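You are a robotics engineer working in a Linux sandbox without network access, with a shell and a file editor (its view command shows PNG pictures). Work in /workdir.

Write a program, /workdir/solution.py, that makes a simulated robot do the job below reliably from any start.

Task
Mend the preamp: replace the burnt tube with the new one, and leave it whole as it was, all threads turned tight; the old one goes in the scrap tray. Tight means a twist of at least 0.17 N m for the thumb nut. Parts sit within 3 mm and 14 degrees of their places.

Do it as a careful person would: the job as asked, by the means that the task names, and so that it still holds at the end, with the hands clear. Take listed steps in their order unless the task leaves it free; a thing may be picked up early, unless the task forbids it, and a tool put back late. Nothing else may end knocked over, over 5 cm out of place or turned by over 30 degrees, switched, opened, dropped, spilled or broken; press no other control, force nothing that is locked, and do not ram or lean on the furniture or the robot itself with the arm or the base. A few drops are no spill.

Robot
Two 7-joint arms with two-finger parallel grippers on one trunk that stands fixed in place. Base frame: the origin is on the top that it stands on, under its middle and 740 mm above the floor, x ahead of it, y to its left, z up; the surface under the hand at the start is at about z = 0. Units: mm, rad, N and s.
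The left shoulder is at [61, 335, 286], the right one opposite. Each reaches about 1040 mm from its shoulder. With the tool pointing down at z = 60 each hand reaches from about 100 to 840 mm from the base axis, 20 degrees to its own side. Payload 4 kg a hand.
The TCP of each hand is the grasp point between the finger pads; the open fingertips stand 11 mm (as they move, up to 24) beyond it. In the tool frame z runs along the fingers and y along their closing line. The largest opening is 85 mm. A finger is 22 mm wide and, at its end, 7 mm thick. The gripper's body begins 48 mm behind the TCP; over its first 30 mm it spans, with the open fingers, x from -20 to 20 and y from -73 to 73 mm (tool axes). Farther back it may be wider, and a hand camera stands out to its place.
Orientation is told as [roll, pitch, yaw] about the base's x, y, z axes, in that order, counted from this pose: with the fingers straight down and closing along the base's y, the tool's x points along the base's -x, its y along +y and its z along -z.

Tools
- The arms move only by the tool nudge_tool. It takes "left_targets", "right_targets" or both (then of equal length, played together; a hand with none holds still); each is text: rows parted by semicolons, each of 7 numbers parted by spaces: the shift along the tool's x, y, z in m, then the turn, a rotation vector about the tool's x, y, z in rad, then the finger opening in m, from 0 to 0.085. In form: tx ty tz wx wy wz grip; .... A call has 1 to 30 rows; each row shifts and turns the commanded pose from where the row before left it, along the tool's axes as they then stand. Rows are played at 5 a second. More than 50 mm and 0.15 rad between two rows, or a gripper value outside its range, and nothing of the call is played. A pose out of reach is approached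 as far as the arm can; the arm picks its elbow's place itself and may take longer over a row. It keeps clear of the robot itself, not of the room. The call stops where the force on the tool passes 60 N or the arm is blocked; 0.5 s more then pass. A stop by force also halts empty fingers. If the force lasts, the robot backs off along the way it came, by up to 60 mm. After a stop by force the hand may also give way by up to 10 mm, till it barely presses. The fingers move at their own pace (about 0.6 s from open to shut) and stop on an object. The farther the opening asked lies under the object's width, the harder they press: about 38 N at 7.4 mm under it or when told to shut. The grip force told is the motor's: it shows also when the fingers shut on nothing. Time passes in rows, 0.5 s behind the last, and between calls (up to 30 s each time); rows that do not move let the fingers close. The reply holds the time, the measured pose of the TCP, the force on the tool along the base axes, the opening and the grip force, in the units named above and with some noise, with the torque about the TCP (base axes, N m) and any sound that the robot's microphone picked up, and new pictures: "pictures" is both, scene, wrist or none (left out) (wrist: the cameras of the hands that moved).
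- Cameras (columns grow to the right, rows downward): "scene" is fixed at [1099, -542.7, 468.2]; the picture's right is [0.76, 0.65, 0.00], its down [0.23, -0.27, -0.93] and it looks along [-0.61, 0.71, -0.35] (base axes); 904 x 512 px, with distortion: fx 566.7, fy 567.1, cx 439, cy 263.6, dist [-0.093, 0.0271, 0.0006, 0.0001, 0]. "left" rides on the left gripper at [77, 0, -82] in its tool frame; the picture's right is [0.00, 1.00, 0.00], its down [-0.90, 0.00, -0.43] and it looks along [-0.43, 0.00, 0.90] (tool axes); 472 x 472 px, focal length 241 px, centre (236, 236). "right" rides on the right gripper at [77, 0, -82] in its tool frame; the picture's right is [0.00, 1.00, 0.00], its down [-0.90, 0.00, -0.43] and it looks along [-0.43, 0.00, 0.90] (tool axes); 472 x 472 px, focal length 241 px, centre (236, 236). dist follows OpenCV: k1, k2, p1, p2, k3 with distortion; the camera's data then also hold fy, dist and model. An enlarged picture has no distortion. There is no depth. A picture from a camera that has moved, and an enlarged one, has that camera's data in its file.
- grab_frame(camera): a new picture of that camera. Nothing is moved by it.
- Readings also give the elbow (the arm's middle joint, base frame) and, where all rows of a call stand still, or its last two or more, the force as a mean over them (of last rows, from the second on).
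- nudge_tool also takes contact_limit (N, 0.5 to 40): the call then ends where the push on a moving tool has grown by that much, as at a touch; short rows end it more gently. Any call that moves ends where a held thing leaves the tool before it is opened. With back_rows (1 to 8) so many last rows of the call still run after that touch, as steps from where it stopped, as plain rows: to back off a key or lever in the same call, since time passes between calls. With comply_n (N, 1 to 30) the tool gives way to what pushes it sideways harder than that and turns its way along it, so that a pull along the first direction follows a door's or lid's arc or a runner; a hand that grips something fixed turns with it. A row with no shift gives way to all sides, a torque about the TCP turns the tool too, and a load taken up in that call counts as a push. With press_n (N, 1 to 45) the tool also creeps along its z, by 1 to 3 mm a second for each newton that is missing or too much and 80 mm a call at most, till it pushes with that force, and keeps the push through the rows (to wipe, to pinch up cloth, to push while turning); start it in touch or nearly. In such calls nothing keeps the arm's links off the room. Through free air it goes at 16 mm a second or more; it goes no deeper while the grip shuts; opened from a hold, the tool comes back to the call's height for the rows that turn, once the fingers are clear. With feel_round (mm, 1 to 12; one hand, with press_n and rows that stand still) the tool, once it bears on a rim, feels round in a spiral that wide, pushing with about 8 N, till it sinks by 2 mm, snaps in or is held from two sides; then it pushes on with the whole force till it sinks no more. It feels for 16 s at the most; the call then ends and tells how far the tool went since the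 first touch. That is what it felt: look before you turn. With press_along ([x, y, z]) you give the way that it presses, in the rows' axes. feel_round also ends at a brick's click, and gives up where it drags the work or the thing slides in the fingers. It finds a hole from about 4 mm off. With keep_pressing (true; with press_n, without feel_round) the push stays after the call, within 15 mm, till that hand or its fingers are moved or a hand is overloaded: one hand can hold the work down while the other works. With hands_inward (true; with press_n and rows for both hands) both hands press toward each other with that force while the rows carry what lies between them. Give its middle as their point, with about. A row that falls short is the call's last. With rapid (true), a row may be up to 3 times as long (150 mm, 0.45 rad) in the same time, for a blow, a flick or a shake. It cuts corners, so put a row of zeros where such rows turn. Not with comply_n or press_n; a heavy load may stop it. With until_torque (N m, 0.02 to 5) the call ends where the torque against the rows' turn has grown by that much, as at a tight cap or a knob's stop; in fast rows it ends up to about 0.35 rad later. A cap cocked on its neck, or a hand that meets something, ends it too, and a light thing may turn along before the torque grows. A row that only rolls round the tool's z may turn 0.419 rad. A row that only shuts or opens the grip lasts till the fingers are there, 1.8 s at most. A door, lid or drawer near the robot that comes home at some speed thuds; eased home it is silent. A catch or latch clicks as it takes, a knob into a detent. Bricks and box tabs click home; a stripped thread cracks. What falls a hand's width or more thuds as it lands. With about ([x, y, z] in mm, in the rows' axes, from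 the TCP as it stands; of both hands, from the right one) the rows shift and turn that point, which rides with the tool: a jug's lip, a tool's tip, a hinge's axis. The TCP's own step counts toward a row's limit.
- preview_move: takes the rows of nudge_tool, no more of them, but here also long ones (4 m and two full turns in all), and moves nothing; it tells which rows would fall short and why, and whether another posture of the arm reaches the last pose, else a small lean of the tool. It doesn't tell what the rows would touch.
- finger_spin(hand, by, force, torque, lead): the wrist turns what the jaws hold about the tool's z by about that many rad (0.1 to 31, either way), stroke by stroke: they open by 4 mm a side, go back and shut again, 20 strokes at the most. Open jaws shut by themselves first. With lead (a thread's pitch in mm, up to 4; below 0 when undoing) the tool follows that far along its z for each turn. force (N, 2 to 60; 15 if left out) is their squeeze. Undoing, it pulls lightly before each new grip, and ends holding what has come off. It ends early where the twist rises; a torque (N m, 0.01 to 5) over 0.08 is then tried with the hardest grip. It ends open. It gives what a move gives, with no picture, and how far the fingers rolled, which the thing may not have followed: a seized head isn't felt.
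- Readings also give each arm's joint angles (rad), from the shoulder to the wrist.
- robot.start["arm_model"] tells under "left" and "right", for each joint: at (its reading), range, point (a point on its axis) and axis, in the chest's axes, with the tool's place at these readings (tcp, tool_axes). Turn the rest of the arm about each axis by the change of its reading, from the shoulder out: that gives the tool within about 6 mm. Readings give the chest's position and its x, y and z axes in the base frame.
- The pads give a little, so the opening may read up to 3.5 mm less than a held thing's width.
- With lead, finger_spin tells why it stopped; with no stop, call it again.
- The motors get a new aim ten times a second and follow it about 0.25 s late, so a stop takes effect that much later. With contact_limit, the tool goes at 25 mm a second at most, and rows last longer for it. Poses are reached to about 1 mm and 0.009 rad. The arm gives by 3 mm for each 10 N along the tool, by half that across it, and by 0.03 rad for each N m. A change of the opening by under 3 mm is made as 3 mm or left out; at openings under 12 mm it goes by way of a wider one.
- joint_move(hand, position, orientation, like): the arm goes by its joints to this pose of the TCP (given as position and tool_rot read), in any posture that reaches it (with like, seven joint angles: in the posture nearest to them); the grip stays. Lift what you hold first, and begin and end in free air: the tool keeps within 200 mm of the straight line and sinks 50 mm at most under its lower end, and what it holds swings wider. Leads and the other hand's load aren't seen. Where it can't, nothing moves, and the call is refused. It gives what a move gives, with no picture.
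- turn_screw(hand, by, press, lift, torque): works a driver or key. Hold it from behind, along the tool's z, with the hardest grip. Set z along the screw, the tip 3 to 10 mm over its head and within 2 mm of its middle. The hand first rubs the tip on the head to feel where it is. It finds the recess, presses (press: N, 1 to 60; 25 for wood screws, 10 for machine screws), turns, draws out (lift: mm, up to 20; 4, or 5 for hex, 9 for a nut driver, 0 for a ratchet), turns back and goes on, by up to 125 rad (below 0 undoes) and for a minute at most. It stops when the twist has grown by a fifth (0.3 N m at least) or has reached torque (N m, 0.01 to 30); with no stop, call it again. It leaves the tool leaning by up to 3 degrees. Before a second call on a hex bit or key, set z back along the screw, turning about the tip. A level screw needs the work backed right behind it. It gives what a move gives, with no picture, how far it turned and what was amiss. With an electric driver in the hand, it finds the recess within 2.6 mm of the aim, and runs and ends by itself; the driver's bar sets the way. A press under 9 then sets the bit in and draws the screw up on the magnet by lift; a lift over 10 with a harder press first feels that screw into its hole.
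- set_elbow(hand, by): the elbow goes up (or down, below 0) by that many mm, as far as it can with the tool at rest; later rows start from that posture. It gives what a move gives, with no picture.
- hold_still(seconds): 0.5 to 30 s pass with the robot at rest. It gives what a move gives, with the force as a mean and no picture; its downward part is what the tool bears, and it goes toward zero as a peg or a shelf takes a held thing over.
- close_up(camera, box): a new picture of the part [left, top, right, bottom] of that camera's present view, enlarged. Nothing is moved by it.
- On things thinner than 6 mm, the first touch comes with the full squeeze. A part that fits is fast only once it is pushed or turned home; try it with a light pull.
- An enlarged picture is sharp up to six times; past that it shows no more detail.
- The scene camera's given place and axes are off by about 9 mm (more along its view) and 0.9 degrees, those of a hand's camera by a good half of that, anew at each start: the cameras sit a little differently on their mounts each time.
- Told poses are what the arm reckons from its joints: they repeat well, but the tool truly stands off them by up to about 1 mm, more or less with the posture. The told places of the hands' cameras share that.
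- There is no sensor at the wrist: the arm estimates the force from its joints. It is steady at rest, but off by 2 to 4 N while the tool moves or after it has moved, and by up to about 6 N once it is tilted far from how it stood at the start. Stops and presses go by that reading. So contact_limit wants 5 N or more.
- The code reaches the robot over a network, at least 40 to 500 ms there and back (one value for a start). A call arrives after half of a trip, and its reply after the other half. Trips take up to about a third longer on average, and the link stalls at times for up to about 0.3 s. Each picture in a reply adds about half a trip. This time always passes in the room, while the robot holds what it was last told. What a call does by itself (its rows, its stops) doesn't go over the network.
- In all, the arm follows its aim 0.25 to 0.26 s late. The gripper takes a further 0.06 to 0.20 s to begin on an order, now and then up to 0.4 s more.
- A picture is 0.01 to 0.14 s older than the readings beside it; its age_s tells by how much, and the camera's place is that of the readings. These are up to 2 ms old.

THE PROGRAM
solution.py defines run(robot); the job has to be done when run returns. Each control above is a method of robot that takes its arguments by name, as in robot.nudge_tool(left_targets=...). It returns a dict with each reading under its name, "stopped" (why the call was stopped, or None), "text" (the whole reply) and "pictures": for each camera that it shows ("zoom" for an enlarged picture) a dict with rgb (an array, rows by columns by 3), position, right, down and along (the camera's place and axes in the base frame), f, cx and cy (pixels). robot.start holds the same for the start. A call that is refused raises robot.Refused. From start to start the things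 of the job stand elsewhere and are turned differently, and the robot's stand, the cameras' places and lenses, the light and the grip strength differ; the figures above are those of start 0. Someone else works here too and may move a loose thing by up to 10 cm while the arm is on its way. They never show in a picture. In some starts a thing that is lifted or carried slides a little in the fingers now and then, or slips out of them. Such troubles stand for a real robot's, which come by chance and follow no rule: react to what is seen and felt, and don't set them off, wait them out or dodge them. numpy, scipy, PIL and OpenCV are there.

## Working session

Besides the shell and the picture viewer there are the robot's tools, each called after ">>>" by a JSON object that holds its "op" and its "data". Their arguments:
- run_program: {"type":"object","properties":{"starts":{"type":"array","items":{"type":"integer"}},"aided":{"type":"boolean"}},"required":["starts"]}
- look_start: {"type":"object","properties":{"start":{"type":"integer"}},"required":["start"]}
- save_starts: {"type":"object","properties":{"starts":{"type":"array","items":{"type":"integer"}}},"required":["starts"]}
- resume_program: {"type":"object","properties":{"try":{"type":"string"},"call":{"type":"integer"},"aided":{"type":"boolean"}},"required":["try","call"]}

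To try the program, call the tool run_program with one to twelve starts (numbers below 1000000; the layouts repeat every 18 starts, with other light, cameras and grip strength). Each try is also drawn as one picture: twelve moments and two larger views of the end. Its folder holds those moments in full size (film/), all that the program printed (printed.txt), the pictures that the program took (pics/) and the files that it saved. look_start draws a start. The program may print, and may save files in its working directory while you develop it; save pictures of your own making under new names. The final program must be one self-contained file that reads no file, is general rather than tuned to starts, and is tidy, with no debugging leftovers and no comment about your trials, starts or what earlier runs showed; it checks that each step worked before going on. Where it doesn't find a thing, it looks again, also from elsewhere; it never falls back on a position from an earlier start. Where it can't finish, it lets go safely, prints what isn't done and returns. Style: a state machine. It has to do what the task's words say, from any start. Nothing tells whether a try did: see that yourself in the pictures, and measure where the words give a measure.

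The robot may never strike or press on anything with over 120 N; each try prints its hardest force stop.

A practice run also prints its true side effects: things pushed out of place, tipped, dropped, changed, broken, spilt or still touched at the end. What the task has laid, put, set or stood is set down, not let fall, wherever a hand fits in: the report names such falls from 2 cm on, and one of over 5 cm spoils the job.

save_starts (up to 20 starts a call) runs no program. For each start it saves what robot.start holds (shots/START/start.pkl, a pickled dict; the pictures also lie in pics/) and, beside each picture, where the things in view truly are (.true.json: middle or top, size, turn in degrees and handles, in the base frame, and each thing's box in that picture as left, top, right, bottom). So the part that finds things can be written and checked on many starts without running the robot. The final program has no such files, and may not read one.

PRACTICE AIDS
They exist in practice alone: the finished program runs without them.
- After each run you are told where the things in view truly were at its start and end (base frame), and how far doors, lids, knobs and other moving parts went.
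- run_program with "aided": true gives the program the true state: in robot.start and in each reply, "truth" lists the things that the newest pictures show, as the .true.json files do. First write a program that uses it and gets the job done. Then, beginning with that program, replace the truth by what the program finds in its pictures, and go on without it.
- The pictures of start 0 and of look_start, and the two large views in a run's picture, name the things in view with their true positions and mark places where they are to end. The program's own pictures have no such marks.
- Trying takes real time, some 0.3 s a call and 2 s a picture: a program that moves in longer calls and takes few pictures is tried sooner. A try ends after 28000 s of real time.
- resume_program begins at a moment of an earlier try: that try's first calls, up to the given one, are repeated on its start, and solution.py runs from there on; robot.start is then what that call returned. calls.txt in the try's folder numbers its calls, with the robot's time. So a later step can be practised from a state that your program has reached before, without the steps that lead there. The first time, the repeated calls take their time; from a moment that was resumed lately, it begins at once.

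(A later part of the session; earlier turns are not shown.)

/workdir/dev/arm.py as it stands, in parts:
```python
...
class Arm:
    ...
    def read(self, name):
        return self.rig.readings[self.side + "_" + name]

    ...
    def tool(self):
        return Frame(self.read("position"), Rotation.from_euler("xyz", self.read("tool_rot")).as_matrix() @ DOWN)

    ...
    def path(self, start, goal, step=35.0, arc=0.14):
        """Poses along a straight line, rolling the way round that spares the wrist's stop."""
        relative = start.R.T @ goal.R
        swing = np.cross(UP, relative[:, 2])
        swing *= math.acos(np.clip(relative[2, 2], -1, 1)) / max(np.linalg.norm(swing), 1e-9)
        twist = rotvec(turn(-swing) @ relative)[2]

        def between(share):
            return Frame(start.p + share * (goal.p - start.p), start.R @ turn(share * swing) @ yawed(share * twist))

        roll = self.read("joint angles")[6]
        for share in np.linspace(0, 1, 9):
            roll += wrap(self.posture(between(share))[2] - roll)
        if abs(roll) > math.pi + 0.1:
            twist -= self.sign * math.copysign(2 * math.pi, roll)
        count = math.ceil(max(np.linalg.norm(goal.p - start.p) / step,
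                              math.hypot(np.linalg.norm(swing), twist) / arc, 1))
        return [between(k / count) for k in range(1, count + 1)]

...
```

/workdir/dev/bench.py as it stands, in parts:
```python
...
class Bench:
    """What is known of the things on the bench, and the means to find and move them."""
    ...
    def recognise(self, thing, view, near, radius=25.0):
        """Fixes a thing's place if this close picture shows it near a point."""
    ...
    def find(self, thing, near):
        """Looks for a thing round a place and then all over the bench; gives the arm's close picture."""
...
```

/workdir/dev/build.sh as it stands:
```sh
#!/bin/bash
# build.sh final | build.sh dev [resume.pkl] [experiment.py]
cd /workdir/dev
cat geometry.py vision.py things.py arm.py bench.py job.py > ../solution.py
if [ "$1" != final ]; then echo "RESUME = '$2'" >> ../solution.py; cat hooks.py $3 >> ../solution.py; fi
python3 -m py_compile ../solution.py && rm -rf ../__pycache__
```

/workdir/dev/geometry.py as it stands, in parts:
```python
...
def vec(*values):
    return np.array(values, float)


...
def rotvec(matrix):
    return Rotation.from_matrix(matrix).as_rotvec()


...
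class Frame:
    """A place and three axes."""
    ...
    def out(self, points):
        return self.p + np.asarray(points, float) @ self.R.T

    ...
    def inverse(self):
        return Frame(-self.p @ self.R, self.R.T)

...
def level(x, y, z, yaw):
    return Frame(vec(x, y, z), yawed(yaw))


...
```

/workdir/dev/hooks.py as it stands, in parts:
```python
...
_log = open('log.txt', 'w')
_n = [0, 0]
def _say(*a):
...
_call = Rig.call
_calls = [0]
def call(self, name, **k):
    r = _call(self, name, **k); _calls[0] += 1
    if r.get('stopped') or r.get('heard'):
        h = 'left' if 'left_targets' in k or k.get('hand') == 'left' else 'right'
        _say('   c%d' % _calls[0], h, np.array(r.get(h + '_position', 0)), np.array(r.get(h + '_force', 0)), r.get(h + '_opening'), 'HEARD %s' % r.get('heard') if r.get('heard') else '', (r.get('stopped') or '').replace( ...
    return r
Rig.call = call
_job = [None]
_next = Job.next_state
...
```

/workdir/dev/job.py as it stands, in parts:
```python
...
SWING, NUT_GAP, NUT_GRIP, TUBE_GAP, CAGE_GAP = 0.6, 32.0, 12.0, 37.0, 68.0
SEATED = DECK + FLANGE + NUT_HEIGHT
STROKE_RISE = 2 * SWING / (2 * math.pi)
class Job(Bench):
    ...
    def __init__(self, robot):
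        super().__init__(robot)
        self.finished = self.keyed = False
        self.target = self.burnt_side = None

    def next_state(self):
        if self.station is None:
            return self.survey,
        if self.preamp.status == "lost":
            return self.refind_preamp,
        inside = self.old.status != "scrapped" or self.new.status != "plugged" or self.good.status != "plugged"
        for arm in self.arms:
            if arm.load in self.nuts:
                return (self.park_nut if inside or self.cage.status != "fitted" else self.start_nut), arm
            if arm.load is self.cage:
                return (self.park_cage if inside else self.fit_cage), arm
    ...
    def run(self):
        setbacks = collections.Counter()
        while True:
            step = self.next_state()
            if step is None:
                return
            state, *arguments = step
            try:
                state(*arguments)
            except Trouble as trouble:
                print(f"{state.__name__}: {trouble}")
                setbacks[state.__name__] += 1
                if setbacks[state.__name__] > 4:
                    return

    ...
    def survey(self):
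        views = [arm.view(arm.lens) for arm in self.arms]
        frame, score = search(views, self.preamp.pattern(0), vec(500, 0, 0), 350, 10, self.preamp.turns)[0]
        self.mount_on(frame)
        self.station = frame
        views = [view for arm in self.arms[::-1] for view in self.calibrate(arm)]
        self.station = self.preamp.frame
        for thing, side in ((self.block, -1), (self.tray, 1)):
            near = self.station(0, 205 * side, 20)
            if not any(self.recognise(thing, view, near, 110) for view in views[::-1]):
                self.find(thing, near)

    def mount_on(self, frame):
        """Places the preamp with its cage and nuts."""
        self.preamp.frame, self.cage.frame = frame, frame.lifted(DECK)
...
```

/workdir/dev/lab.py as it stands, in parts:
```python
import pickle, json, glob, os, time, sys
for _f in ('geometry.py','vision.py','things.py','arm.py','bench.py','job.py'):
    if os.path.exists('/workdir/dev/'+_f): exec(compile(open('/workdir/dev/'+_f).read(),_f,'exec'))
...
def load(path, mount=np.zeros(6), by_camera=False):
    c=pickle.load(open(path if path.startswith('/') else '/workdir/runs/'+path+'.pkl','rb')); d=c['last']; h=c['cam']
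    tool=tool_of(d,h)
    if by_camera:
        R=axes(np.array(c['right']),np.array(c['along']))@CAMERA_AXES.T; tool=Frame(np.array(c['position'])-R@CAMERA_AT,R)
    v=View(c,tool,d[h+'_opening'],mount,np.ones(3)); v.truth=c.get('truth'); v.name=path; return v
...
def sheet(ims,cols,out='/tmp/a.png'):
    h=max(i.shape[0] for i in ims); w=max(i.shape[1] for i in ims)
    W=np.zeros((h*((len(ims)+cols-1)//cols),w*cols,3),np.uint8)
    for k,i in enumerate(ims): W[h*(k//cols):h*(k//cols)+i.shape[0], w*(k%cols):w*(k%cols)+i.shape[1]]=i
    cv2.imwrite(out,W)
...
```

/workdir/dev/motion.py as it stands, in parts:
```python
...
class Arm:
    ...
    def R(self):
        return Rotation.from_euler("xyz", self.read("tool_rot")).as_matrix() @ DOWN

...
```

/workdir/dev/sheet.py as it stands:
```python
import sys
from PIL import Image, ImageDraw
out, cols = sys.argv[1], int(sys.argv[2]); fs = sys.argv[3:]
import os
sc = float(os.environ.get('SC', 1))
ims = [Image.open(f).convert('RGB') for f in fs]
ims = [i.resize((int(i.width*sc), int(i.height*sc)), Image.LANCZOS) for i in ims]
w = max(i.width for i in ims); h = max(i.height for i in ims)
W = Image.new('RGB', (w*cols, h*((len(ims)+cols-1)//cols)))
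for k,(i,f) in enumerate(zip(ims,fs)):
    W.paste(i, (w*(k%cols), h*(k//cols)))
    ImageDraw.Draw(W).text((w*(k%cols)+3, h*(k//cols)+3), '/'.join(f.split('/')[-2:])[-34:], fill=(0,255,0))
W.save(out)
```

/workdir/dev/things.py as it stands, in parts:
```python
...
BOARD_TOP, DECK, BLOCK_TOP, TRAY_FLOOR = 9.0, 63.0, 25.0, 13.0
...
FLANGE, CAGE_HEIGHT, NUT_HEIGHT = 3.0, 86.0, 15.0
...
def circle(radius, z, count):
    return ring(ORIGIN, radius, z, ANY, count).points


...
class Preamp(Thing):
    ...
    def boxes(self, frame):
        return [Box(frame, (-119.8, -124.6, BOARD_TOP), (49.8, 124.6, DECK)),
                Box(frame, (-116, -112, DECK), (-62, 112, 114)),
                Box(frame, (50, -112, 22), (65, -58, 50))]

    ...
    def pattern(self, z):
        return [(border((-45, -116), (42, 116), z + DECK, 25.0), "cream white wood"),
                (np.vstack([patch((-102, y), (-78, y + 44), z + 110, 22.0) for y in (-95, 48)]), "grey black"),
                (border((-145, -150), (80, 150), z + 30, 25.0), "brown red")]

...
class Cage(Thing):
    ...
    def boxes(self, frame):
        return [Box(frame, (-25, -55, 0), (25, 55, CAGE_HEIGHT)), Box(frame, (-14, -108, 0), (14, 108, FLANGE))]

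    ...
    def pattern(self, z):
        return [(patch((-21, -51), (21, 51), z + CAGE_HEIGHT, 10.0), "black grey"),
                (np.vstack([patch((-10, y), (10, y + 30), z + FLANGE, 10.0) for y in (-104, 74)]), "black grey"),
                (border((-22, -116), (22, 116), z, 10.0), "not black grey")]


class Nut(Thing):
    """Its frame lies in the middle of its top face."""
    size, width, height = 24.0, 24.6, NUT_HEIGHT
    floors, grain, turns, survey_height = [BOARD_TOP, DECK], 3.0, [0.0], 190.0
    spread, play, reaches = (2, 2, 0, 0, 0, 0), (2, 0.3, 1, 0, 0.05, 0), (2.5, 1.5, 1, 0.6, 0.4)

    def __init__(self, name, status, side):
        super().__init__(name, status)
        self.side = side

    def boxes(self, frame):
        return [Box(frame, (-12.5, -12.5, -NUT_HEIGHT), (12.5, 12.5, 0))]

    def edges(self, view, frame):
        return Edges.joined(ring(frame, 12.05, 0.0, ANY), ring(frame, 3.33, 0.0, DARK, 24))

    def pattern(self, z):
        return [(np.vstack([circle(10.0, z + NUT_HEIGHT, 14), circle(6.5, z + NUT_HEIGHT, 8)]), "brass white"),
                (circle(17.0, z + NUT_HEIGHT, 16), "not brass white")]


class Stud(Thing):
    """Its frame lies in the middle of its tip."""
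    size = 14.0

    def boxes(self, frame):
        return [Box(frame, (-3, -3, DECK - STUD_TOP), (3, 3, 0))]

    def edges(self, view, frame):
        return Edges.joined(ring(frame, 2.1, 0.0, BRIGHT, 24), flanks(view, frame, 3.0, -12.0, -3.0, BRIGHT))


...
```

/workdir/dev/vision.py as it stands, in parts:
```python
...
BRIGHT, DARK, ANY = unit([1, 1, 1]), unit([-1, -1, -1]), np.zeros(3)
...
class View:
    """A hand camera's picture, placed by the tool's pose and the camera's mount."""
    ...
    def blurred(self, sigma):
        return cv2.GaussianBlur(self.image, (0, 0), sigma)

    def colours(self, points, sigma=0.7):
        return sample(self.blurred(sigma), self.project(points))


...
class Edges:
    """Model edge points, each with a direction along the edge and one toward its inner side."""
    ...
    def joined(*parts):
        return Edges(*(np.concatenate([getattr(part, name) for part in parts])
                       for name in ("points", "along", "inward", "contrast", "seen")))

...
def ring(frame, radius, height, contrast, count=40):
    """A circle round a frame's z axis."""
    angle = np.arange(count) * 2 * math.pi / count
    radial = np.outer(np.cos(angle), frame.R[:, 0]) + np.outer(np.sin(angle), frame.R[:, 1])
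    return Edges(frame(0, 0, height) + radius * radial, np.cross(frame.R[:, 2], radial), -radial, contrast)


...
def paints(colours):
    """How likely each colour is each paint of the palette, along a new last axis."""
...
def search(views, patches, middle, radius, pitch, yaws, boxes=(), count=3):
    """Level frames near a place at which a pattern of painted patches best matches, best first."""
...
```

```bash
cd /workdir/dev; python3 - <<'E'
s=open('hooks.py').read()
s=s.replace("""    r = _call(self, name, **k); _calls[0] += 1
""","""    r = _call(self, name, **k); _calls[0] += 1
    if name not in ('grab_frame', 'close_up'):
        h = 'left' if 'left_targets' in k or k.get('hand') == 'left' else 'right'
        a = self.arms[h == 'left']; off = a.aim.inverse() @ a.tool
        print('c%d t%.1f' % (_calls[0], r['time_s']), name, h, len(k.get(h + '_targets', '').split(';')), {n: v for n, v in k.items() if 'targets' not in n}, 'p', a.tool.p, 'yaw %.2f tilt %.2f' % (a.tool.yaw, math.acos(min(1, -a.tool.R[2, 2]))), 'off', a.tool.p - a.aim.p, '%.3f' % np.linalg.norm(rotvec(off.R)), 'F', np.array(a.read('force')), 'Mz %.2f' % a.read('moment')[2], 'o', a.opening, 'g', a.read('grip_force'), 'j', np.array2string(np.array(a.read('joint angles')), precision=2), '|', r['text'].split('time_s')[0][:300].replace('\\n', ' '), file=_trace); _trace.flush()
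""")
s=s.replace("_n = [0, 0]","_trace = open('trace.txt', 'w')\n_n = [0, 0]")
open('hooks.py','w').write(s)
s=open('job.py').read()
s=s.replace("""        if self.station is None:
            return self.survey,""","""        if not self.surveyed:
            return self.survey,""").replace("self.finished = self.keyed = False","self.surveyed = self.finished = self.keyed = False")
s=s.replace("""                self.find(thing, near)

    def mount_on""","""                self.find(thing, near)
        self.surveyed = True

    def mount_on""")
s=s.replace("""                if setbacks[state.__name__] > 4:""","""                if setbacks[state.__name__] > PATIENCE:""")
s=s.replace("SEATED = DECK","PATIENCE = 4\nSEATED = DECK")
open('job.py','w').write(s)
E
echo "PATIENCE = 0" > p0.py; ./build.sh dev "" p0.py
```

```text
(no output)
```

>>> {"op": "run_program", "data": {"starts": [0]}}

```text
start 0: the program ran to its end; ended at 18 s after 4 calls; force stops 0; side effects: none; picture: runs/020_start0/film.png
truly, at the start (base frame, mm): tube cage middle [555.0, 10.0, 106.0], turned 90.0 degrees; tube middle [555.0, -15.0, 96.0], turned 90.0 degrees; tube middle [584.0, -240.0, 24.0], turned -90.0 degrees; thumb nut middle [555.0, -84.0, 73.0], turned 90.0 degrees; thumb nut middle [555.0, 104.0, 73.0], turned 90.0 degrees; burnt tube middle [555.0, 35.0, 96.0], turned 90.0 degrees; scrap tray top [560.0, 225.0, 13.0], turned 90.0 degrees; tube preamp middle [527.0, 10.0, 61.0], turned 90.0 degrees; preamp leaflet middle [250.0, 20.0, 133.0], turned 90.0 degrees; brown work board middle [560.0, 20.0, 13.0], turned 90.0 degrees
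truly, at the end (base frame, mm): tube cage middle [555.0, 10.0, 106.0], turned 90.0 degrees; tube middle [555.0, -15.0, 96.0], turned 90.0 degrees; tube middle [584.0, -240.0, 24.0], turned -90.0 degrees; thumb nut middle [555.0, -84.0, 73.0], turned 90.0 degrees; thumb nut middle [555.0, 104.0, 73.0], turned 90.0 degrees; burnt tube middle [555.0, 35.0, 96.0], turned 90.0 degrees; scrap tray top [560.0, 225.0, 13.0], turned 90.0 degrees; tube preamp middle [527.0, 10.0, 61.0], turned 90.0 degrees; brown work board middle [560.0, 20.0, 13.0], turned 90.0 degrees; scrap tray middle [560.0, 225.0, 20.0], turned 90.0 degrees; preamp leaflet middle [250.0, 20.0, 133.0], turned 90.0 degrees
survey: the left hand did not get to its pose: it fell short
```

```bash
cd /workdir/runs/020_start0; cat trace.txt log.txt
```

```text
c1 t6.0 nudge_tool right 26 {} p [ 370.2 -440.5  339.9] yaw 0.00 tilt 0.00 off [ 0.2 -0.5 -0.1] 0.005 F [-1.4  0.5  1.7] Mz -0.09 o 85.3 g 0.0 j [-0.42  0.05 -0.08  1.7   0.    1.39  0.35] | 
c2 t12.6 nudge_tool left 30 {} p [529.9  69.9 289.5] yaw 0.87 tilt 0.00 off [-0.1 -0.1 -0.5] 0.282 F [-1.8 -0.9  1.2] Mz 0.17 o 85.3 g 0.0 j [ 0.64  0.57  0.26  1.14 -0.14  1.45 -1.27] | 
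c3 t17.3 nudge_tool left 30 {} p [529.4  70.5 289.4] yaw -2.96 tilt 0.00 off [-0.6  0.5 -0.6] 2.737 F [-1.  -1.6  0.8] Mz 0.14 o 85.3 g 0.1 j [ 1.07  1.13  1.93  1.18 -1.27  2.05 -3.06] | 
c4 t18.0 nudge_tool left 14 {} p [528.8  71.1 289.4] yaw -2.96 tilt 0.00 off [-1.2  1.1 -0.6] 2.737 F [-0.6 -1.8  0.6] Mz 0.04 o 85.3 g 0.0 j [ 1.07  1.13  1.93  1.18 -1.26  2.05 -3.06] | 
c0 t0 survey
   !! c4 the left hand did not get to its pose: it fell short
end c4 t18 [('cage', 'fitted'), ('new tube', 'loose'), ('good tube', 'plugged'), ('burnt tube', 'plugged'), ('right thumb nut', 'tight'), ('left thumb nut', 'tight')]
```

```bash
cd /workdir/dev; python3 - <<'E'
s=open('arm.py').read()
s=s.replace("""        roll = self.read("joint angles")[6]
""","""        at_start = np.linalg.norm(rotvec(start.R.T @ self.tool.R)) < 0.3
        roll = self.read("joint angles")[6] if at_start else 0.0
""")
open('arm.py','w').write(s)
E
./build.sh dev "" p0.py
```

```text
(no output)
```

>>> {"op": "run_program", "data": {"starts": [0]}}

```text
start 0: the program ran to its end; ended at 613 s after 253 calls; force stops 0; side effects: none; picture: runs/021_start0/film.png
truly, at the start (base frame, mm): tube cage middle [555.0, 10.0, 106.0], turned 90.0 degrees; tube middle [555.0, -15.0, 96.0], turned 90.0 degrees; tube middle [584.0, -240.0, 24.0], turned -90.0 degrees; thumb nut middle [555.0, -84.0, 73.0], turned 90.0 degrees; thumb nut middle [555.0, 104.0, 73.0], turned 90.0 degrees; burnt tube middle [555.0, 35.0, 96.0], turned 90.0 degrees; scrap tray top [560.0, 225.0, 13.0], turned 90.0 degrees; tube preamp middle [527.0, 10.0, 61.0], turned 90.0 degrees; preamp leaflet middle [250.0, 20.0, 133.0], turned 90.0 degrees; brown work board middle [560.0, 20.0, 13.0], turned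 90.0 degrees
truly, at the end (base frame, mm): tube cage middle [555.0, 10.0, 106.0], turned 89.0 degrees; tube middle [555.0, -16.0, 96.0], turned 90.0 degrees; tube middle [556.0, 34.0, 96.0], turned 88.0 degrees; thumb nut middle [590.0, -100.0, 71.0], turned -89.0 degrees; thumb nut middle [591.0, 120.0, 71.0], turned -39.0 degrees; burnt tube middle [566.0, 226.0, 28.0], turned -92.0 degrees; scrap tray top [560.0, 225.0, 13.0], turned 90.0 degrees; tube preamp middle [527.0, 10.0, 61.0], turned 90.0 degrees; brown work board middle [560.0, 20.0, 13.0], turned 90.0 degrees; teal band shirt middle [351.0, 581.0, 35.0], its own corners (two of the hem, then the upper outer ends) [[291.0, 557.0, 1.0], [342.0, 604.0, 1.0], [457.0, 570.0, 1.0], [376.0, 542.0, 1.0]], the middle of its top edge [367.0, 560.0, 77.0], 17% lying open; scrap tray middle [560.0, 225.0, 20.0], turned 90.0 degrees; preamp leaflet middle [250.0, 20.0, 133.0], turned 90.0 degrees
take_nut: the right thumb nut is no longer where it was seen
```

```bash
cd /workdir/runs/021_start0; cat log.txt; tail -5 trace.txt
```

```text
c0 t0 survey
   fit001 v003 calibrate 0.98 [-0.29 -4.42 -9.97 -0.81 -0.34  0.07  4.55 -0.1  -0.04]
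   fit002 v006 calibrate 0.94 [-6.23  3.75 12.36 -0.05 -0.22 -0.05  0.11 -0.28  0.1 ]
   fit003 v005 recognise:tube_holder 1.00 [ 0.44 -3.09 -7.26]
   fit004 v004 recognise:scrap_tray 0.61 [0.72 1.42 0.08]
c14 t33 fetch_new_tube
   fit005 v008 recognise:new_tube 0.61 [-4.6  -2.99  1.88 -2.08 -0.73]
   fit006 v009 take_lying_tube:new_tube 0.61 [ 1.78 -0.51  2.15  0.14  0.67]
   fit007 v009 take_lying_tube:new_tube 0.59 [ 2.46 -0.02  0.45 -0.36 -4.27]
c29 t55 stand_new_tube right
   fit008 v010 see_load:new_tube 0.85 [-0.72  0.01 -1.37 -0.01 -0.33  0.01]
   c38 right [ 563.  -203.4   81.1] [-4.6 -0.9  2.3] 27.2  stopped in row 16 (right hand): touch
c40 t74 unscrew_nut right thumb nut
   fit009 v011 see_preamp:preamp 0.67 [ 0.54  0.84 -0.19]
   fit010 v012 see_nut_on_stud 0.84 [-0.09 -0.44 -0.49 -0.14  0.11 80.78]
   fit011 v012 see_nut_on_stud:right_thumb_nut 1.00 [ 0.19 -0.53]
   fit012 v013 see_nut_on_stud 0.78 [-0.03  0.39 -0.    0.08  0.08 82.86]
   fit013 v013 see_nut_on_stud:right_thumb_nut 0.92 [ 0.2  -0.18]
   fit014 v014 see_nut_on_stud 0.84 [ 0.03 -0.48 -0.01  0.15  0.19 85.34]
   fit015 v014 see_nut_on_stud:right_thumb_nut 0.95 [0.19 0.09]
   fit016 v015 see_nut_on_stud 0.77 [-0.09 -0.11 -0.02  0.08  0.23 86.54]
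   fit017 v015 see_nut_on_stud:right_thumb_nut 0.91 [-0.06 -0.25]
c77 t221 park_nut right
   c84 right [ 589.5 -100.4   88.7] [-2.8 -0.5  2.4] 24.8  stopped in row 16 (right hand): touch
c86 t234 unscrew_nut left thumb nut
   fit018 v016 see_preamp:preamp 0.82 [-0.9  -1.1   0.63]
   fit019 v017 see_nut_on_stud 0.86 [-0.25  0.46  0.33 -0.23 -0.04 80.72]
   fit020 v017 see_nut_on_stud:left_thumb_nut 0.94 [0.28 0.12]
   fit021 v018 see_nut_on_stud 0.85 [ 0.16 -0.26 -0.21 -0.13  0.44 82.4 ]
   fit022 v018 see_nut_on_stud:left_thumb_nut 0.85 [-0.2   0.68]
   fit023 v019 see_nut_on_stud 0.86 [ 0.19 -0.51  0.03 -0.08  0.46 84.48]
   fit024 v019 see_nut_on_stud:left_thumb_nut 0.90 [0.96 0.33]
   fit025 v020 see_nut_on_stud 0.81 [ 0.33  0.22 -0.16 -0.33  0.56 86.43]
   fit026 v020 see_nut_on_stud:left_thumb_nut 0.95 [ 0.54 -0.25]
   fit027 v021 see_nut_on_stud 0.84 [ 0.47  0.08  0.28 -0.67  0.39 86.88]
   fit028 v021 see_nut_on_stud:left_thumb_nut 0.95 [ 0.82 -0.59]
c127 t405 park_nut left
   c134 left [591.3 119.3  91.5] [ 0.7 -0.7  2.8] 24.8  stopped in row 16 (left hand): touch
c136 t418 take_cage
   fit029 v022 take_cage:cage 1.00 [-0.89 -0.14 -0.26]
c148 t435 park_cage left
   c155 left [667.3 110.2  93.1] [-0.9 -1.3  1.9] 50.0  stopped in row 14 (left hand): touch
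c157 t449 take_old_tube
   fit030 v023 see_preamp:preamp 0.80 [-2.91  1.34  0.51]
   fit031 v025 recognise:scrap_tray 0.75 [-1.94  4.06 -0.06]
   fit032 v026 take_old_tube:burnt_tube 0.60 [-2.08 -0.99  0.02]
   c173 right [545.4  42.8 137.1] [-2.6  0.2 -1.9] 26.7 HEARD pop 
c173 t478 scrap_old_tube right
   fit033 v027 see_load:burnt_tube 0.92 [ 3.44 -0.31 -2.45  0.71  1.02  0.42]
   c180 right [546.2 224.6  41.4] [-2.7  1.1  2. ] 26.7  stopped in row 11 (right hand): touch
c182 t494 take_new_tube
   fit034 v028 take_new_tube:new_tube 0.84 [ 0.48  0.54  0.29 -0.01 -1.01]
   fit035 v029 take_new_tube:new_tube 0.76 [ 0.1   0.12  0.07 -0.12  0.12]
   fit036 v030 take_new_tube:new_tube 0.78 [-0.02 -0.02  0.27 -0.19  0.19]
   fit037 v031 take_new_tube:new_tube 0.82 [ 0.07 -0.12 -0.09  0.01 -0.1 ]
c201 t527 plug_new_tube right
   fit038 v032 see_preamp:preamp 1.00 [ 2.01 -0.68 -0.76]
   fit039 v033 see_load:new_tube 0.70 [-0.97 -0.05 -0.72  0.31  1.43 -0.01]
   c210 right [556.2  35.2 133.7] [-3.5 -0.7  2.5] 27.2  stopped in row 13 (right hand): touch
   c211 right [555.2  34.4 132.5] [-4.3 -0.8  0.8] 27.2 HEARD snap stopped in row 14 (right hand): touch
c213 t548 take_cage
   fit040 v034 take_cage:cage 0.87 [ 0.2  -0.09 -0.15]
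c225 t568 fit_cage left
   fit041 v035 see_load:cage 0.97 [ 0.27  0.16  0.19 -0.06 -0.13  0.21]
   fit042 v035 see_preamp:preamp 1.00 [-0.17  0.11 -0.18]
   fit043 v036 see_load:cage 0.99 [-0.03  0.02 -0.01 -0.01  0.02 -0.02]
   fit044 v036 see_preamp:preamp 1.00 [ 0.18 -0.09 -0.  ]
   c239 left [554.9  10.  148.9] [ 0.2 -2.3  2.1] 50.0  stopped in row 16 (left hand): touch
c241 t590 take_nut right thumb nut
   fit045 v037 recognise:right_thumb_nut 0.28 [ 0.2  -1.72]
   fit046 v039 recognise:right_thumb_nut 0.90 [-1.57 -2.07]
   fit047 v040 recognise:right_thumb_nut 0.30 [ 0.03 -1.9 ]
   !! c253 the right thumb nut is no longer where it was seen
end c253 t613 [('cage', 'fitted'), ('new tube', 'plugged'), ('good tube', 'plugged'), ('burnt tube', 'scrapped'), ('right thumb nut', 'parked'), ('left thumb nut', 'parked')]
c246 t600.2 nudge_tool right 2 {} p [588.4 -99.4 114.4] yaw -1.58 tilt 0.01 off [-1.2  1.1 -0.4] 0.009 F [-3.3 -1.   1.1] Mz -0.22 o 40.0 g 0.0 j [ 0.52  0.81  0.21  1.28 -0.17  1.08 -1.86] | 
c247 t604.8 nudge_tool right 18 {} p [589.2 -99.5 209.7] yaw 0.42 tilt 0.00 off [-0.4  1.1 -0.3] 0.004 F [-2.   0.   2.2] Mz -0.15 o 85.3 g 0.0 j [ 0.29  0.73 -0.26  1.12  0.18  1.31 -0.11] | 
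c249 t606.9 nudge_tool right 5 {} p [588.8 -99.6 173.5] yaw 0.42 tilt 0.01 off [-0.9  0.9 -0.2] 0.006 F [-3.3  1.1 -0.2] Mz 0.11 o 85.3 g 0.1 j [ 0.28  0.76 -0.25  1.19  0.18  1.22 -0.12] | 
c251 t608.2 nudge_tool right 2 {} p [588.8 -99.5 173.7] yaw 0.42 tilt 0.00 off [-0.9  1.   0. ] 0.004 F [-3.2  1.2 -0.2] Mz 0.07 o 85.3 g 0.0 j [ 0.28  0.76 -0.25  1.19  0.18  1.22 -0.12] | 
c252 t612.8 nudge_tool right 18 {} p [ 588.3 -100.1  115.1] yaw -1.58 tilt 0.01 off [-0.8  0.5  0.1] 0.011 F [-3.8  0.5  0.7] Mz -0.09 o 40.5 g 0.1 j [ 0.53  0.81  0.23  1.28 -0.19  1.09 -1.85] | 
```

```bash
cd /workdir/runs/021_start0; SC=0.7 python3 ../../dev/sheet.py /tmp/a.png 4 f045* f046* f047* f039* f033* f032* f005* f008*
```

```text
(no output)
```

View /tmp/a.png

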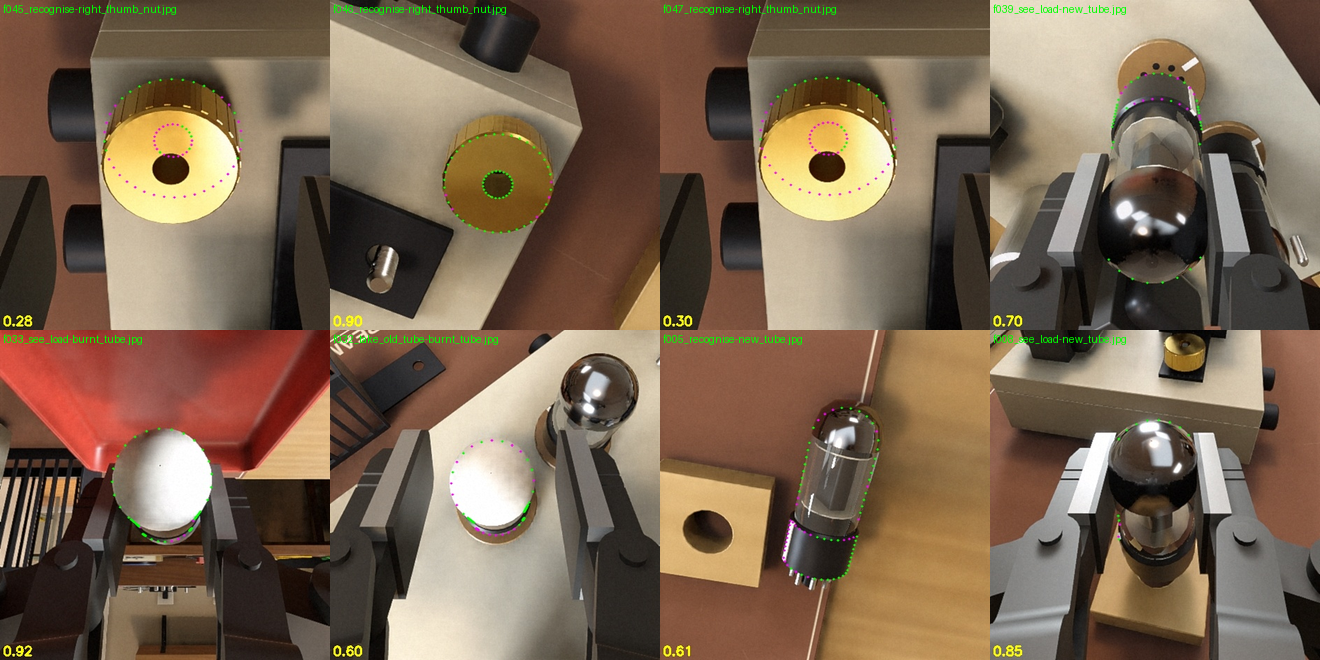

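```bash
cd /workdir/dev; cat >> lab.py <<'E'
class FakeBench(Bench):
    def __init__(self, d):
        class R: pass
        r=R(); r.start=pickle.load(open('/workdir/shots/0/start.pkl','rb')); Bench.__init__(self,r)
        for t in self.things:
            if t.name in d['things']:
                p,Rm,st=d['things'][t.name]; t.frame=Frame(p,Rm); t.status=st
        self.station=self.preamp.frame
def vload(run,n):
    d=pickle.load(open(glob.glob('/workdir/runs/%03d_*/v%03d.pkl'%(run,n) if isinstance(run,int) else '/workdir/runs/%s/v%03d.pkl'%(run,n))[0],'rb'))
    v=View(d,Frame(d['p'],d['R']),d['opening'],d['mount'],d['gain']); v.d=d; v.truth=d['truth']
    v.hold=Frame(*d['hold']) if d['hold'] else None
    return v,FakeBench(d)
E
python3 - <<'E'
s=open('things.py').read()
s=s.replace("""        return Edges.joined(ring(frame, 12.05, 0.0, ANY), ring(frame, 3.33, 0.0, DARK, 24))
""","""        return Edges.joined(ring(frame, 12.05, 0.0, ANY), ring(frame, 3.33, 0.0, DARK, 32))
""")
s=s.replace("""                (circle(17.0, z + NUT_HEIGHT, 16), "not brass white")]""","""                (circle(1.5, z + NUT_HEIGHT, 4), "not brass white"),
                (np.vstack([circle(19.0, z + NUT_HEIGHT / 2, 16)]), "not brass white")]""")
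open('things.py','w').write(s)
E
cat > t1.py <<'E'
exec(open('/workdir/dev/lab.py').read())
for n in (37,38,39,40):
    v,b=vload(21,n); nut=b.nuts[0]; near=vec(590,-100,78)
    for r in ((10,25) if n!=38 else (240,)):
        t=time.time()
        for fl in nut.floors:
            pitch = max(nut.grain * min(r / 100, 1.0), nut.grain / 3)
            print(n,r,fl,[(f.p,round(s,2)) for f,s in search([v],nut.pattern(fl),near,r,pitch,nut.turns,b.boxes(nut),3)])
        if n!=38: print(b.recognise(nut,v,near,r), nut.frame and nut.frame.p, time.time()-t)
E
python3 t1.py
```

```text
37 10 9.0 [(array([598., -96.,   0.]), 0.04), (array([ 596., -110.,    0.]), 0.04), (array([ 580., -110.,    0.]), 0.0)]
37 10 63.0 [(array([599., -90.,   0.]), 0.34), (array([ 581., -106.,    0.]), 0.26), (array([580., -90.,   0.]), 0.26)]
False [ 589.63 -100.58   77.74] 0.2881476879119873
37 25 9.0 [(array([ 614., -109.,    0.]), 0.33), (array([614., -90.,   0.]), 0.12), (array([615., -78.,   0.]), 0.06)]
37 25 63.0 [(array([590., -86.,   0.]), 0.41), (array([ 604., -102.,    0.]), 0.38), (array([ 597., -118.,    0.]), 0.34)]
False [ 589.63 -100.58   77.74] 0.5528213977813721
38 240 9.0 [(array([ 767., -241.,    0.]), 0.43), (array([623., -55.,   0.]), 0.38), (array([623., -97.,   0.]), 0.36)]
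38 240 63.0 [(array([605., -94.,   0.]), 0.41), (array([ 596., -112.,    0.]), 0.4), (array([ 584., -163.,    0.]), 0.4)]
39 10 9.0 [(array([ 590., -110.,    0.]), 0.1), (array([600., -97.,   0.]), 0.04), (array([580., -98.,   0.]), 0.0)]
39 10 63.0 [(array([580., -90.,   0.]), 0.38), (array([ 600., -110.,    0.]), 0.36), (array([ 588., -102.,    0.]), 0.33)]
False None 0.25887417793273926
39 25 9.0 [(array([ 604., -122.,    0.]), 0.34), (array([ 609., -110.,    0.]), 0.23), (array([ 590., -116.,    0.]), 0.15)]
39 25 63.0 [(array([ 576., -107.,    0.]), 0.41), (array([595., -85.,   0.]), 0.41), (array([ 601., -111.,    0.]), 0.4)]
False None 0.4630603790283203
40 10 9.0 [(array([ 597., -110.,    0.]), 0.04), (array([598., -96.,   0.]), 0.04), (array([ 580., -110.,    0.]), 0.0)]
40 10 63.0 [(array([599., -91.,   0.]), 0.33), (array([ 581., -107.,    0.]), 0.29), (array([580., -90.,   0.]), 0.25)]
False [ 589.06 -100.65   78.  ] 0.2733154296875
40 25 9.0 [(array([ 614., -109.,    0.]), 0.33), (array([614., -86.,   0.]), 0.12), (array([ 597., -110.,    0.]), 0.04)]
40 25 63.0 [(array([590., -86.,   0.]), 0.4), (array([606., -96.,   0.]), 0.36), (array([ 597., -118.,    0.]), 0.34)]
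False [ 589.06 -100.65   78.  ] 0.5261423587799072
```

```bash
cd /workdir/dev; cat > t1.py <<'E'
exec(open('/workdir/dev/lab.py').read())
cols=np.array([(60,90,150),(120,180,220),(200,220,230),(255,255,255),(130,130,130),(0,0,0),(0,0,255),(0,220,255)],np.uint8)
ims=[]
for n in (37,38,39,12,17,21):
    v,b=vload(21,n); im=v.blurred(1)*v.gain
    ims+= [cv2.resize(np.clip(im,0,255).astype(np.uint8)[:,:,::-1],(300,300)), cv2.resize(cols[paints(im).argmax(-1)],(300,300))]
    if n in (37,39):
        c=v.colours(level(589.5,-100.5,0,0).out(circle(8,78,6)))*v.gain; l=np.log(c+15); print(v.gain,c, np.c_[l.mean(1),l[:,0]-l[:,2],l[:,0]-2*l[:,1]+l[:,2]])
sheet(ims,4)
E
python3 t1.py
```

```text
[0.95 0.99 1.05] [[242.76 221.42 129.01]
 [242.69 243.34 170.48]
 [242.94 240.25 162.1 ]
 [243.11 251.17 197.9 ]
 [242.75 218.3  124.61]
 [229.48 188.93  88.12]] [[ 5.33  0.58 -0.41]
 [ 5.44  0.33 -0.33]
 [ 5.42  0.38 -0.36]
 [ 5.5   0.19 -0.25]
 [ 5.31  0.61 -0.41]
 [ 5.15  0.86 -0.5 ]]
[0.95 0.99 1.05] [[132.7  101.36  40.33]
 [139.58 108.48  43.98]
 [124.06  90.67  32.39]
 [109.94  73.99  22.85]
 [110.72  75.89  23.3 ]
 [123.91  92.96  34.32]] [[ 4.59  0.98 -0.5 ]
 [ 4.64  0.96 -0.51]
 [ 4.48  1.08 -0.53]
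 [ 4.32  1.19 -0.52]
 [ 4.33  1.19 -0.54]
 [ 4.5   1.04 -0.53]]
```

View /tmp/a.png

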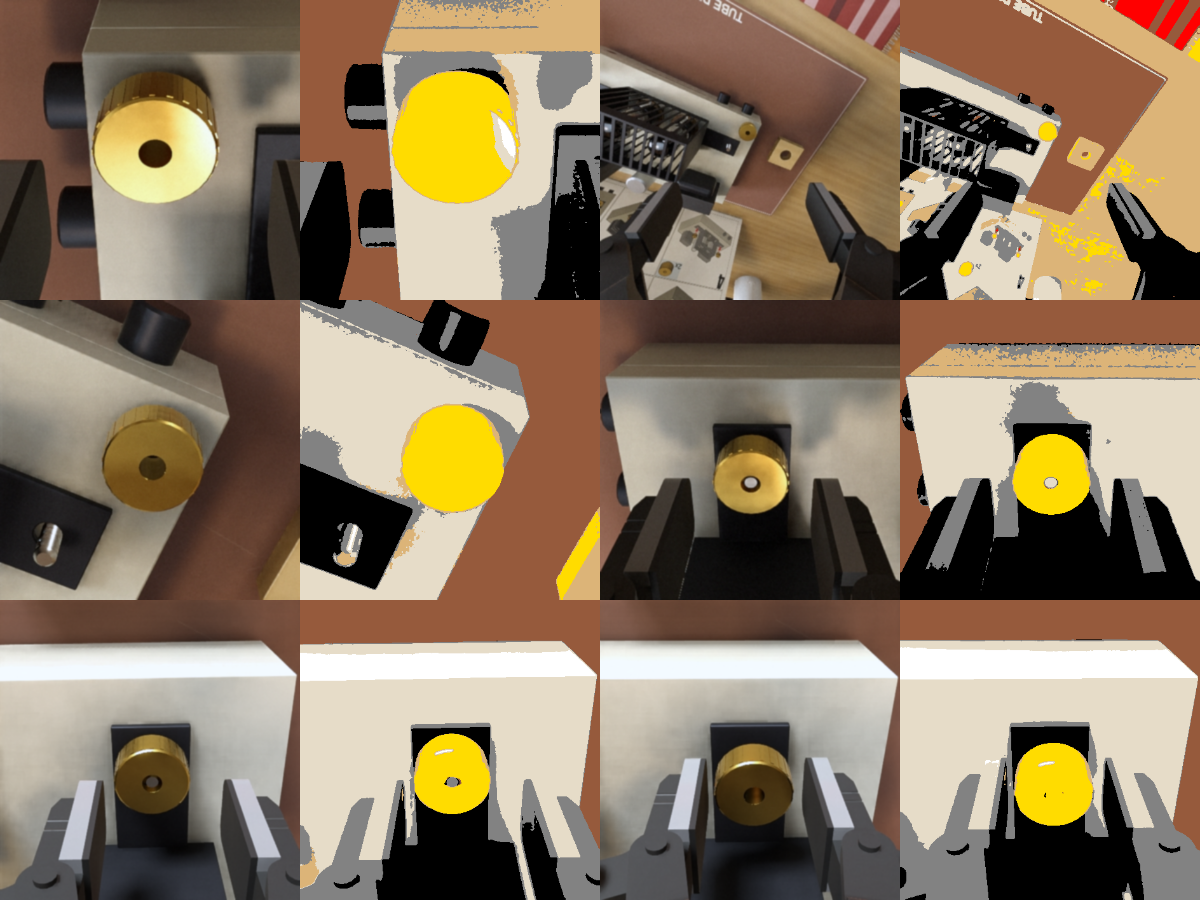

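```bash
cd /workdir/dev; python3 - <<'E'
s=open('things.py').read()
a=s.index("        return [(np.vstack([circle(10.0, z + NUT_HEIGHT, 14)"); b=s.index("class Stud")
s=s[:a]+"""        return [(circle(11.0, z + NUT_HEIGHT, 16), "brass"), (circle(11.0, z, 16), "brass"),
                (circle(18.0, z + NUT_HEIGHT / 2, 16), "not brass"), (circle(24.0, z + NUT_HEIGHT / 2, 16), "not brass")]


"""+s[b:]
s=s.replace("""    floors, grain, turns, survey_height = [BOARD_TOP, DECK], 3.0, [0.0], 190.0
    spread, play, reaches = (2, 2, 0, 0, 0, 0), (2, 0.3, 1, 0, 0.05, 0), (2.5, 1.5, 1, 0.6, 0.4)""","""    floors, grain, turns, survey_height, least_score = [BOARD_TOP, DECK], 3.0, [0.0], 190.0, 0.45
    spread, play, reaches = (2, 2, 0, 0, 0, 0), (2, 0.3, 1, 0, 0.05, 0), (2.5, 1.5, 1, 0.6, 0.4)""")
open('things.py','w').write(s)
E
cat > t1.py <<'E'
exec(open('/workdir/dev/lab.py').read())
for n in (37,38,39,40):
    v,b=vload(21,n); nut=b.nuts[0]; near=vec(590,-100,78)
    for r in ((10,25) if n!=38 else (240,)):
        t=time.time()
        for fl in nut.floors:
            pitch = max(nut.grain * min(r / 100, 1.0), nut.grain / 3)
            print(n,r,fl,[(f.p,round(s,2)) for f,s in search([v],nut.pattern(fl),near,r,pitch,nut.turns,b.boxes(nut),3)])
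        if n!=38: print(b.recognise(nut,v,near,r), nut.frame and nut.frame.p, time.time()-t)
E
python3 t1.py
```

```text
37 10 9.0 [(array([ 594., -103.,    0.]), 0.05), (array([ 580., -110.,    0.]), 0.0), (array([580., -96.,   0.]), 0.0)]
37 10 63.0 [(array([ 589., -100.,    0.]), 0.6), (array([ 580., -110.,    0.]), -1.0), (array([ 580., -110.,    0.]), -1.0)]
True [ 589.35 -100.35   78.  ] 0.4108850955963135
37 25 9.0 [(array([615., -86.,   0.]), 0.17), (array([ 611., -125.,    0.]), 0.06), (array([ 594., -103.,    0.]), 0.05)]
37 25 63.0 [(array([ 589., -100.,    0.]), 0.6), (array([591., -86.,   0.]), 0.19), (array([566., -82.,   0.]), 0.08)]
True [ 589.35 -100.35   78.  ] 0.6764345169067383
38 240 9.0 [(array([ 770., -256.,    0.]), 0.27), (array([ 572., -175.,    0.]), 0.25), (array([ 545., -175.,    0.]), 0.25)]
38 240 63.0 [(array([ 590., -103.,    0.]), 0.62), (array([ 545., -100.,    0.]), 0.25), (array([566., -37.,   0.]), 0.25)]
39 10 9.0 [(array([ 594., -110.,    0.]), 0.17), (array([ 580., -110.,    0.]), 0.06), (array([600., -95.,   0.]), 0.06)]
39 10 63.0 [(array([ 589., -100.,    0.]), 0.74), (array([ 580., -110.,    0.]), -1.0), (array([ 580., -110.,    0.]), -1.0)]
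True [ 589.06 -100.65   78.  ] 0.3785574436187744
39 25 9.0 [(array([ 589., -112.,    0.]), 0.2), (array([ 575., -116.,    0.]), 0.16), (array([601., -98.,   0.]), 0.09)]
39 25 63.0 [(array([ 589., -100.,    0.]), 0.74), (array([590., -86.,   0.]), 0.24), (array([575., -98.,   0.]), 0.22)]
True [ 589.06 -100.65   78.  ] 0.6988322734832764
40 10 9.0 [(array([ 594., -103.,    0.]), 0.05), (array([ 580., -110.,    0.]), 0.0), (array([580., -96.,   0.]), 0.0)]
40 10 63.0 [(array([ 588., -101.,    0.]), 0.6), (array([ 580., -110.,    0.]), -1.0), (array([ 580., -110.,    0.]), -1.0)]
True [ 589.43 -100.62   78.  ] 0.38936519622802734
40 25 9.0 [(array([615., -86.,   0.]), 0.17), (array([ 612., -125.,    0.]), 0.06), (array([ 594., -103.,    0.]), 0.05)]
40 25 63.0 [(array([ 588., -101.,    0.]), 0.6), (array([591., -87.,   0.]), 0.19), (array([566., -83.,   0.]), 0.09)]
True [ 589.43 -100.62   78.  ] 0.7407641410827637
```

```bash
cd /workdir/dev; sed -i 's/\[0.0\], 190.0, 0.45/[0.0], 190.0, 0.38/' things.py; ./build.sh dev /workdir/runs/021_start0/s0241.pkl p0.py; grep -c . ../runs/021_start0/calls.txt; sed -n 241p ../runs/021_start0/calls.txt
```

```text
253
241 589.7 s nudge_tool
```

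>>> {"op": "resume_program", "data": {"try": "021_start0", "call": 241}}

```text
start 0: the program ran to its end; ended at 607 s after 9 calls; force stops 0; side effects: preamp nut0 is still touched; picture: runs/022_start0/film.png
truly, at the start (base frame, mm): tube cage middle [555.0, 10.0, 106.0], turned 90.0 degrees; tube middle [555.0, -15.0, 96.0], turned 90.0 degrees; tube middle [584.0, -240.0, 24.0], turned -90.0 degrees; thumb nut middle [555.0, -84.0, 73.0], turned 90.0 degrees; thumb nut middle [555.0, 104.0, 73.0], turned 90.0 degrees; burnt tube middle [555.0, 35.0, 96.0], turned 90.0 degrees; scrap tray top [560.0, 225.0, 13.0], turned 90.0 degrees; tube preamp middle [527.0, 10.0, 61.0], turned 90.0 degrees; preamp leaflet middle [250.0, 20.0, 133.0], turned 90.0 degrees; brown work board middle [560.0, 20.0, 13.0], turned 90.0 degrees
truly, at the end (base frame, mm): tube cage middle [555.0, 10.0, 106.0], turned 89.0 degrees; tube middle [555.0, -16.0, 96.0], turned 90.0 degrees; tube middle [556.0, 34.0, 96.0], turned 88.0 degrees; thumb nut middle [589.0, -100.0, 71.0], turned -88.0 degrees; thumb nut middle [591.0, 120.0, 71.0], turned -39.0 degrees; burnt tube middle [566.0, 226.0, 28.0], turned -92.0 degrees; scrap tray top [560.0, 225.0, 13.0], turned 90.0 degrees; tube preamp middle [527.0, 10.0, 61.0], turned 90.0 degrees; brown work board middle [560.0, 20.0, 13.0], turned 90.0 degrees; scrap tray middle [560.0, 225.0, 20.0], turned 90.0 degrees; teal band shirt middle [351.0, 581.0, 35.0], its own corners (two of the hem, then the upper outer ends) [[291.0, 557.0, 1.0], [342.0, 604.0, 1.0], [457.0, 570.0, 1.0], [376.0, 542.0, 1.0]], the middle of its top edge [367.0, 560.0, 77.0], 17% lying open; preamp leaflet middle [250.0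, 20.0, 133.0], turned 90.0 degrees
take_nut: the right thumb nut has left the fingers
```

```bash
cd /workdir/runs/022_*; cat log.txt
```

```text
c241 t590 take_nut right thumb nut
   fit001 v001 recognise:right_thumb_nut 0.99 [-0.37  0.05]
   c250 right [589.8 -99.9 102.3] [-4.6 -1.4  0.5] 12.7  stopped in row 2 (right hand): the held thing left the tool
   !! c250 the right thumb nut has left the fingers
end c250 t606 [('cage', 'fitted'), ('new tube', 'plugged'), ('good tube', 'plugged'), ('burnt tube', 'scrapped'), ('right thumb nut', 'lost'), ('left thumb nut', 'parked')]
```

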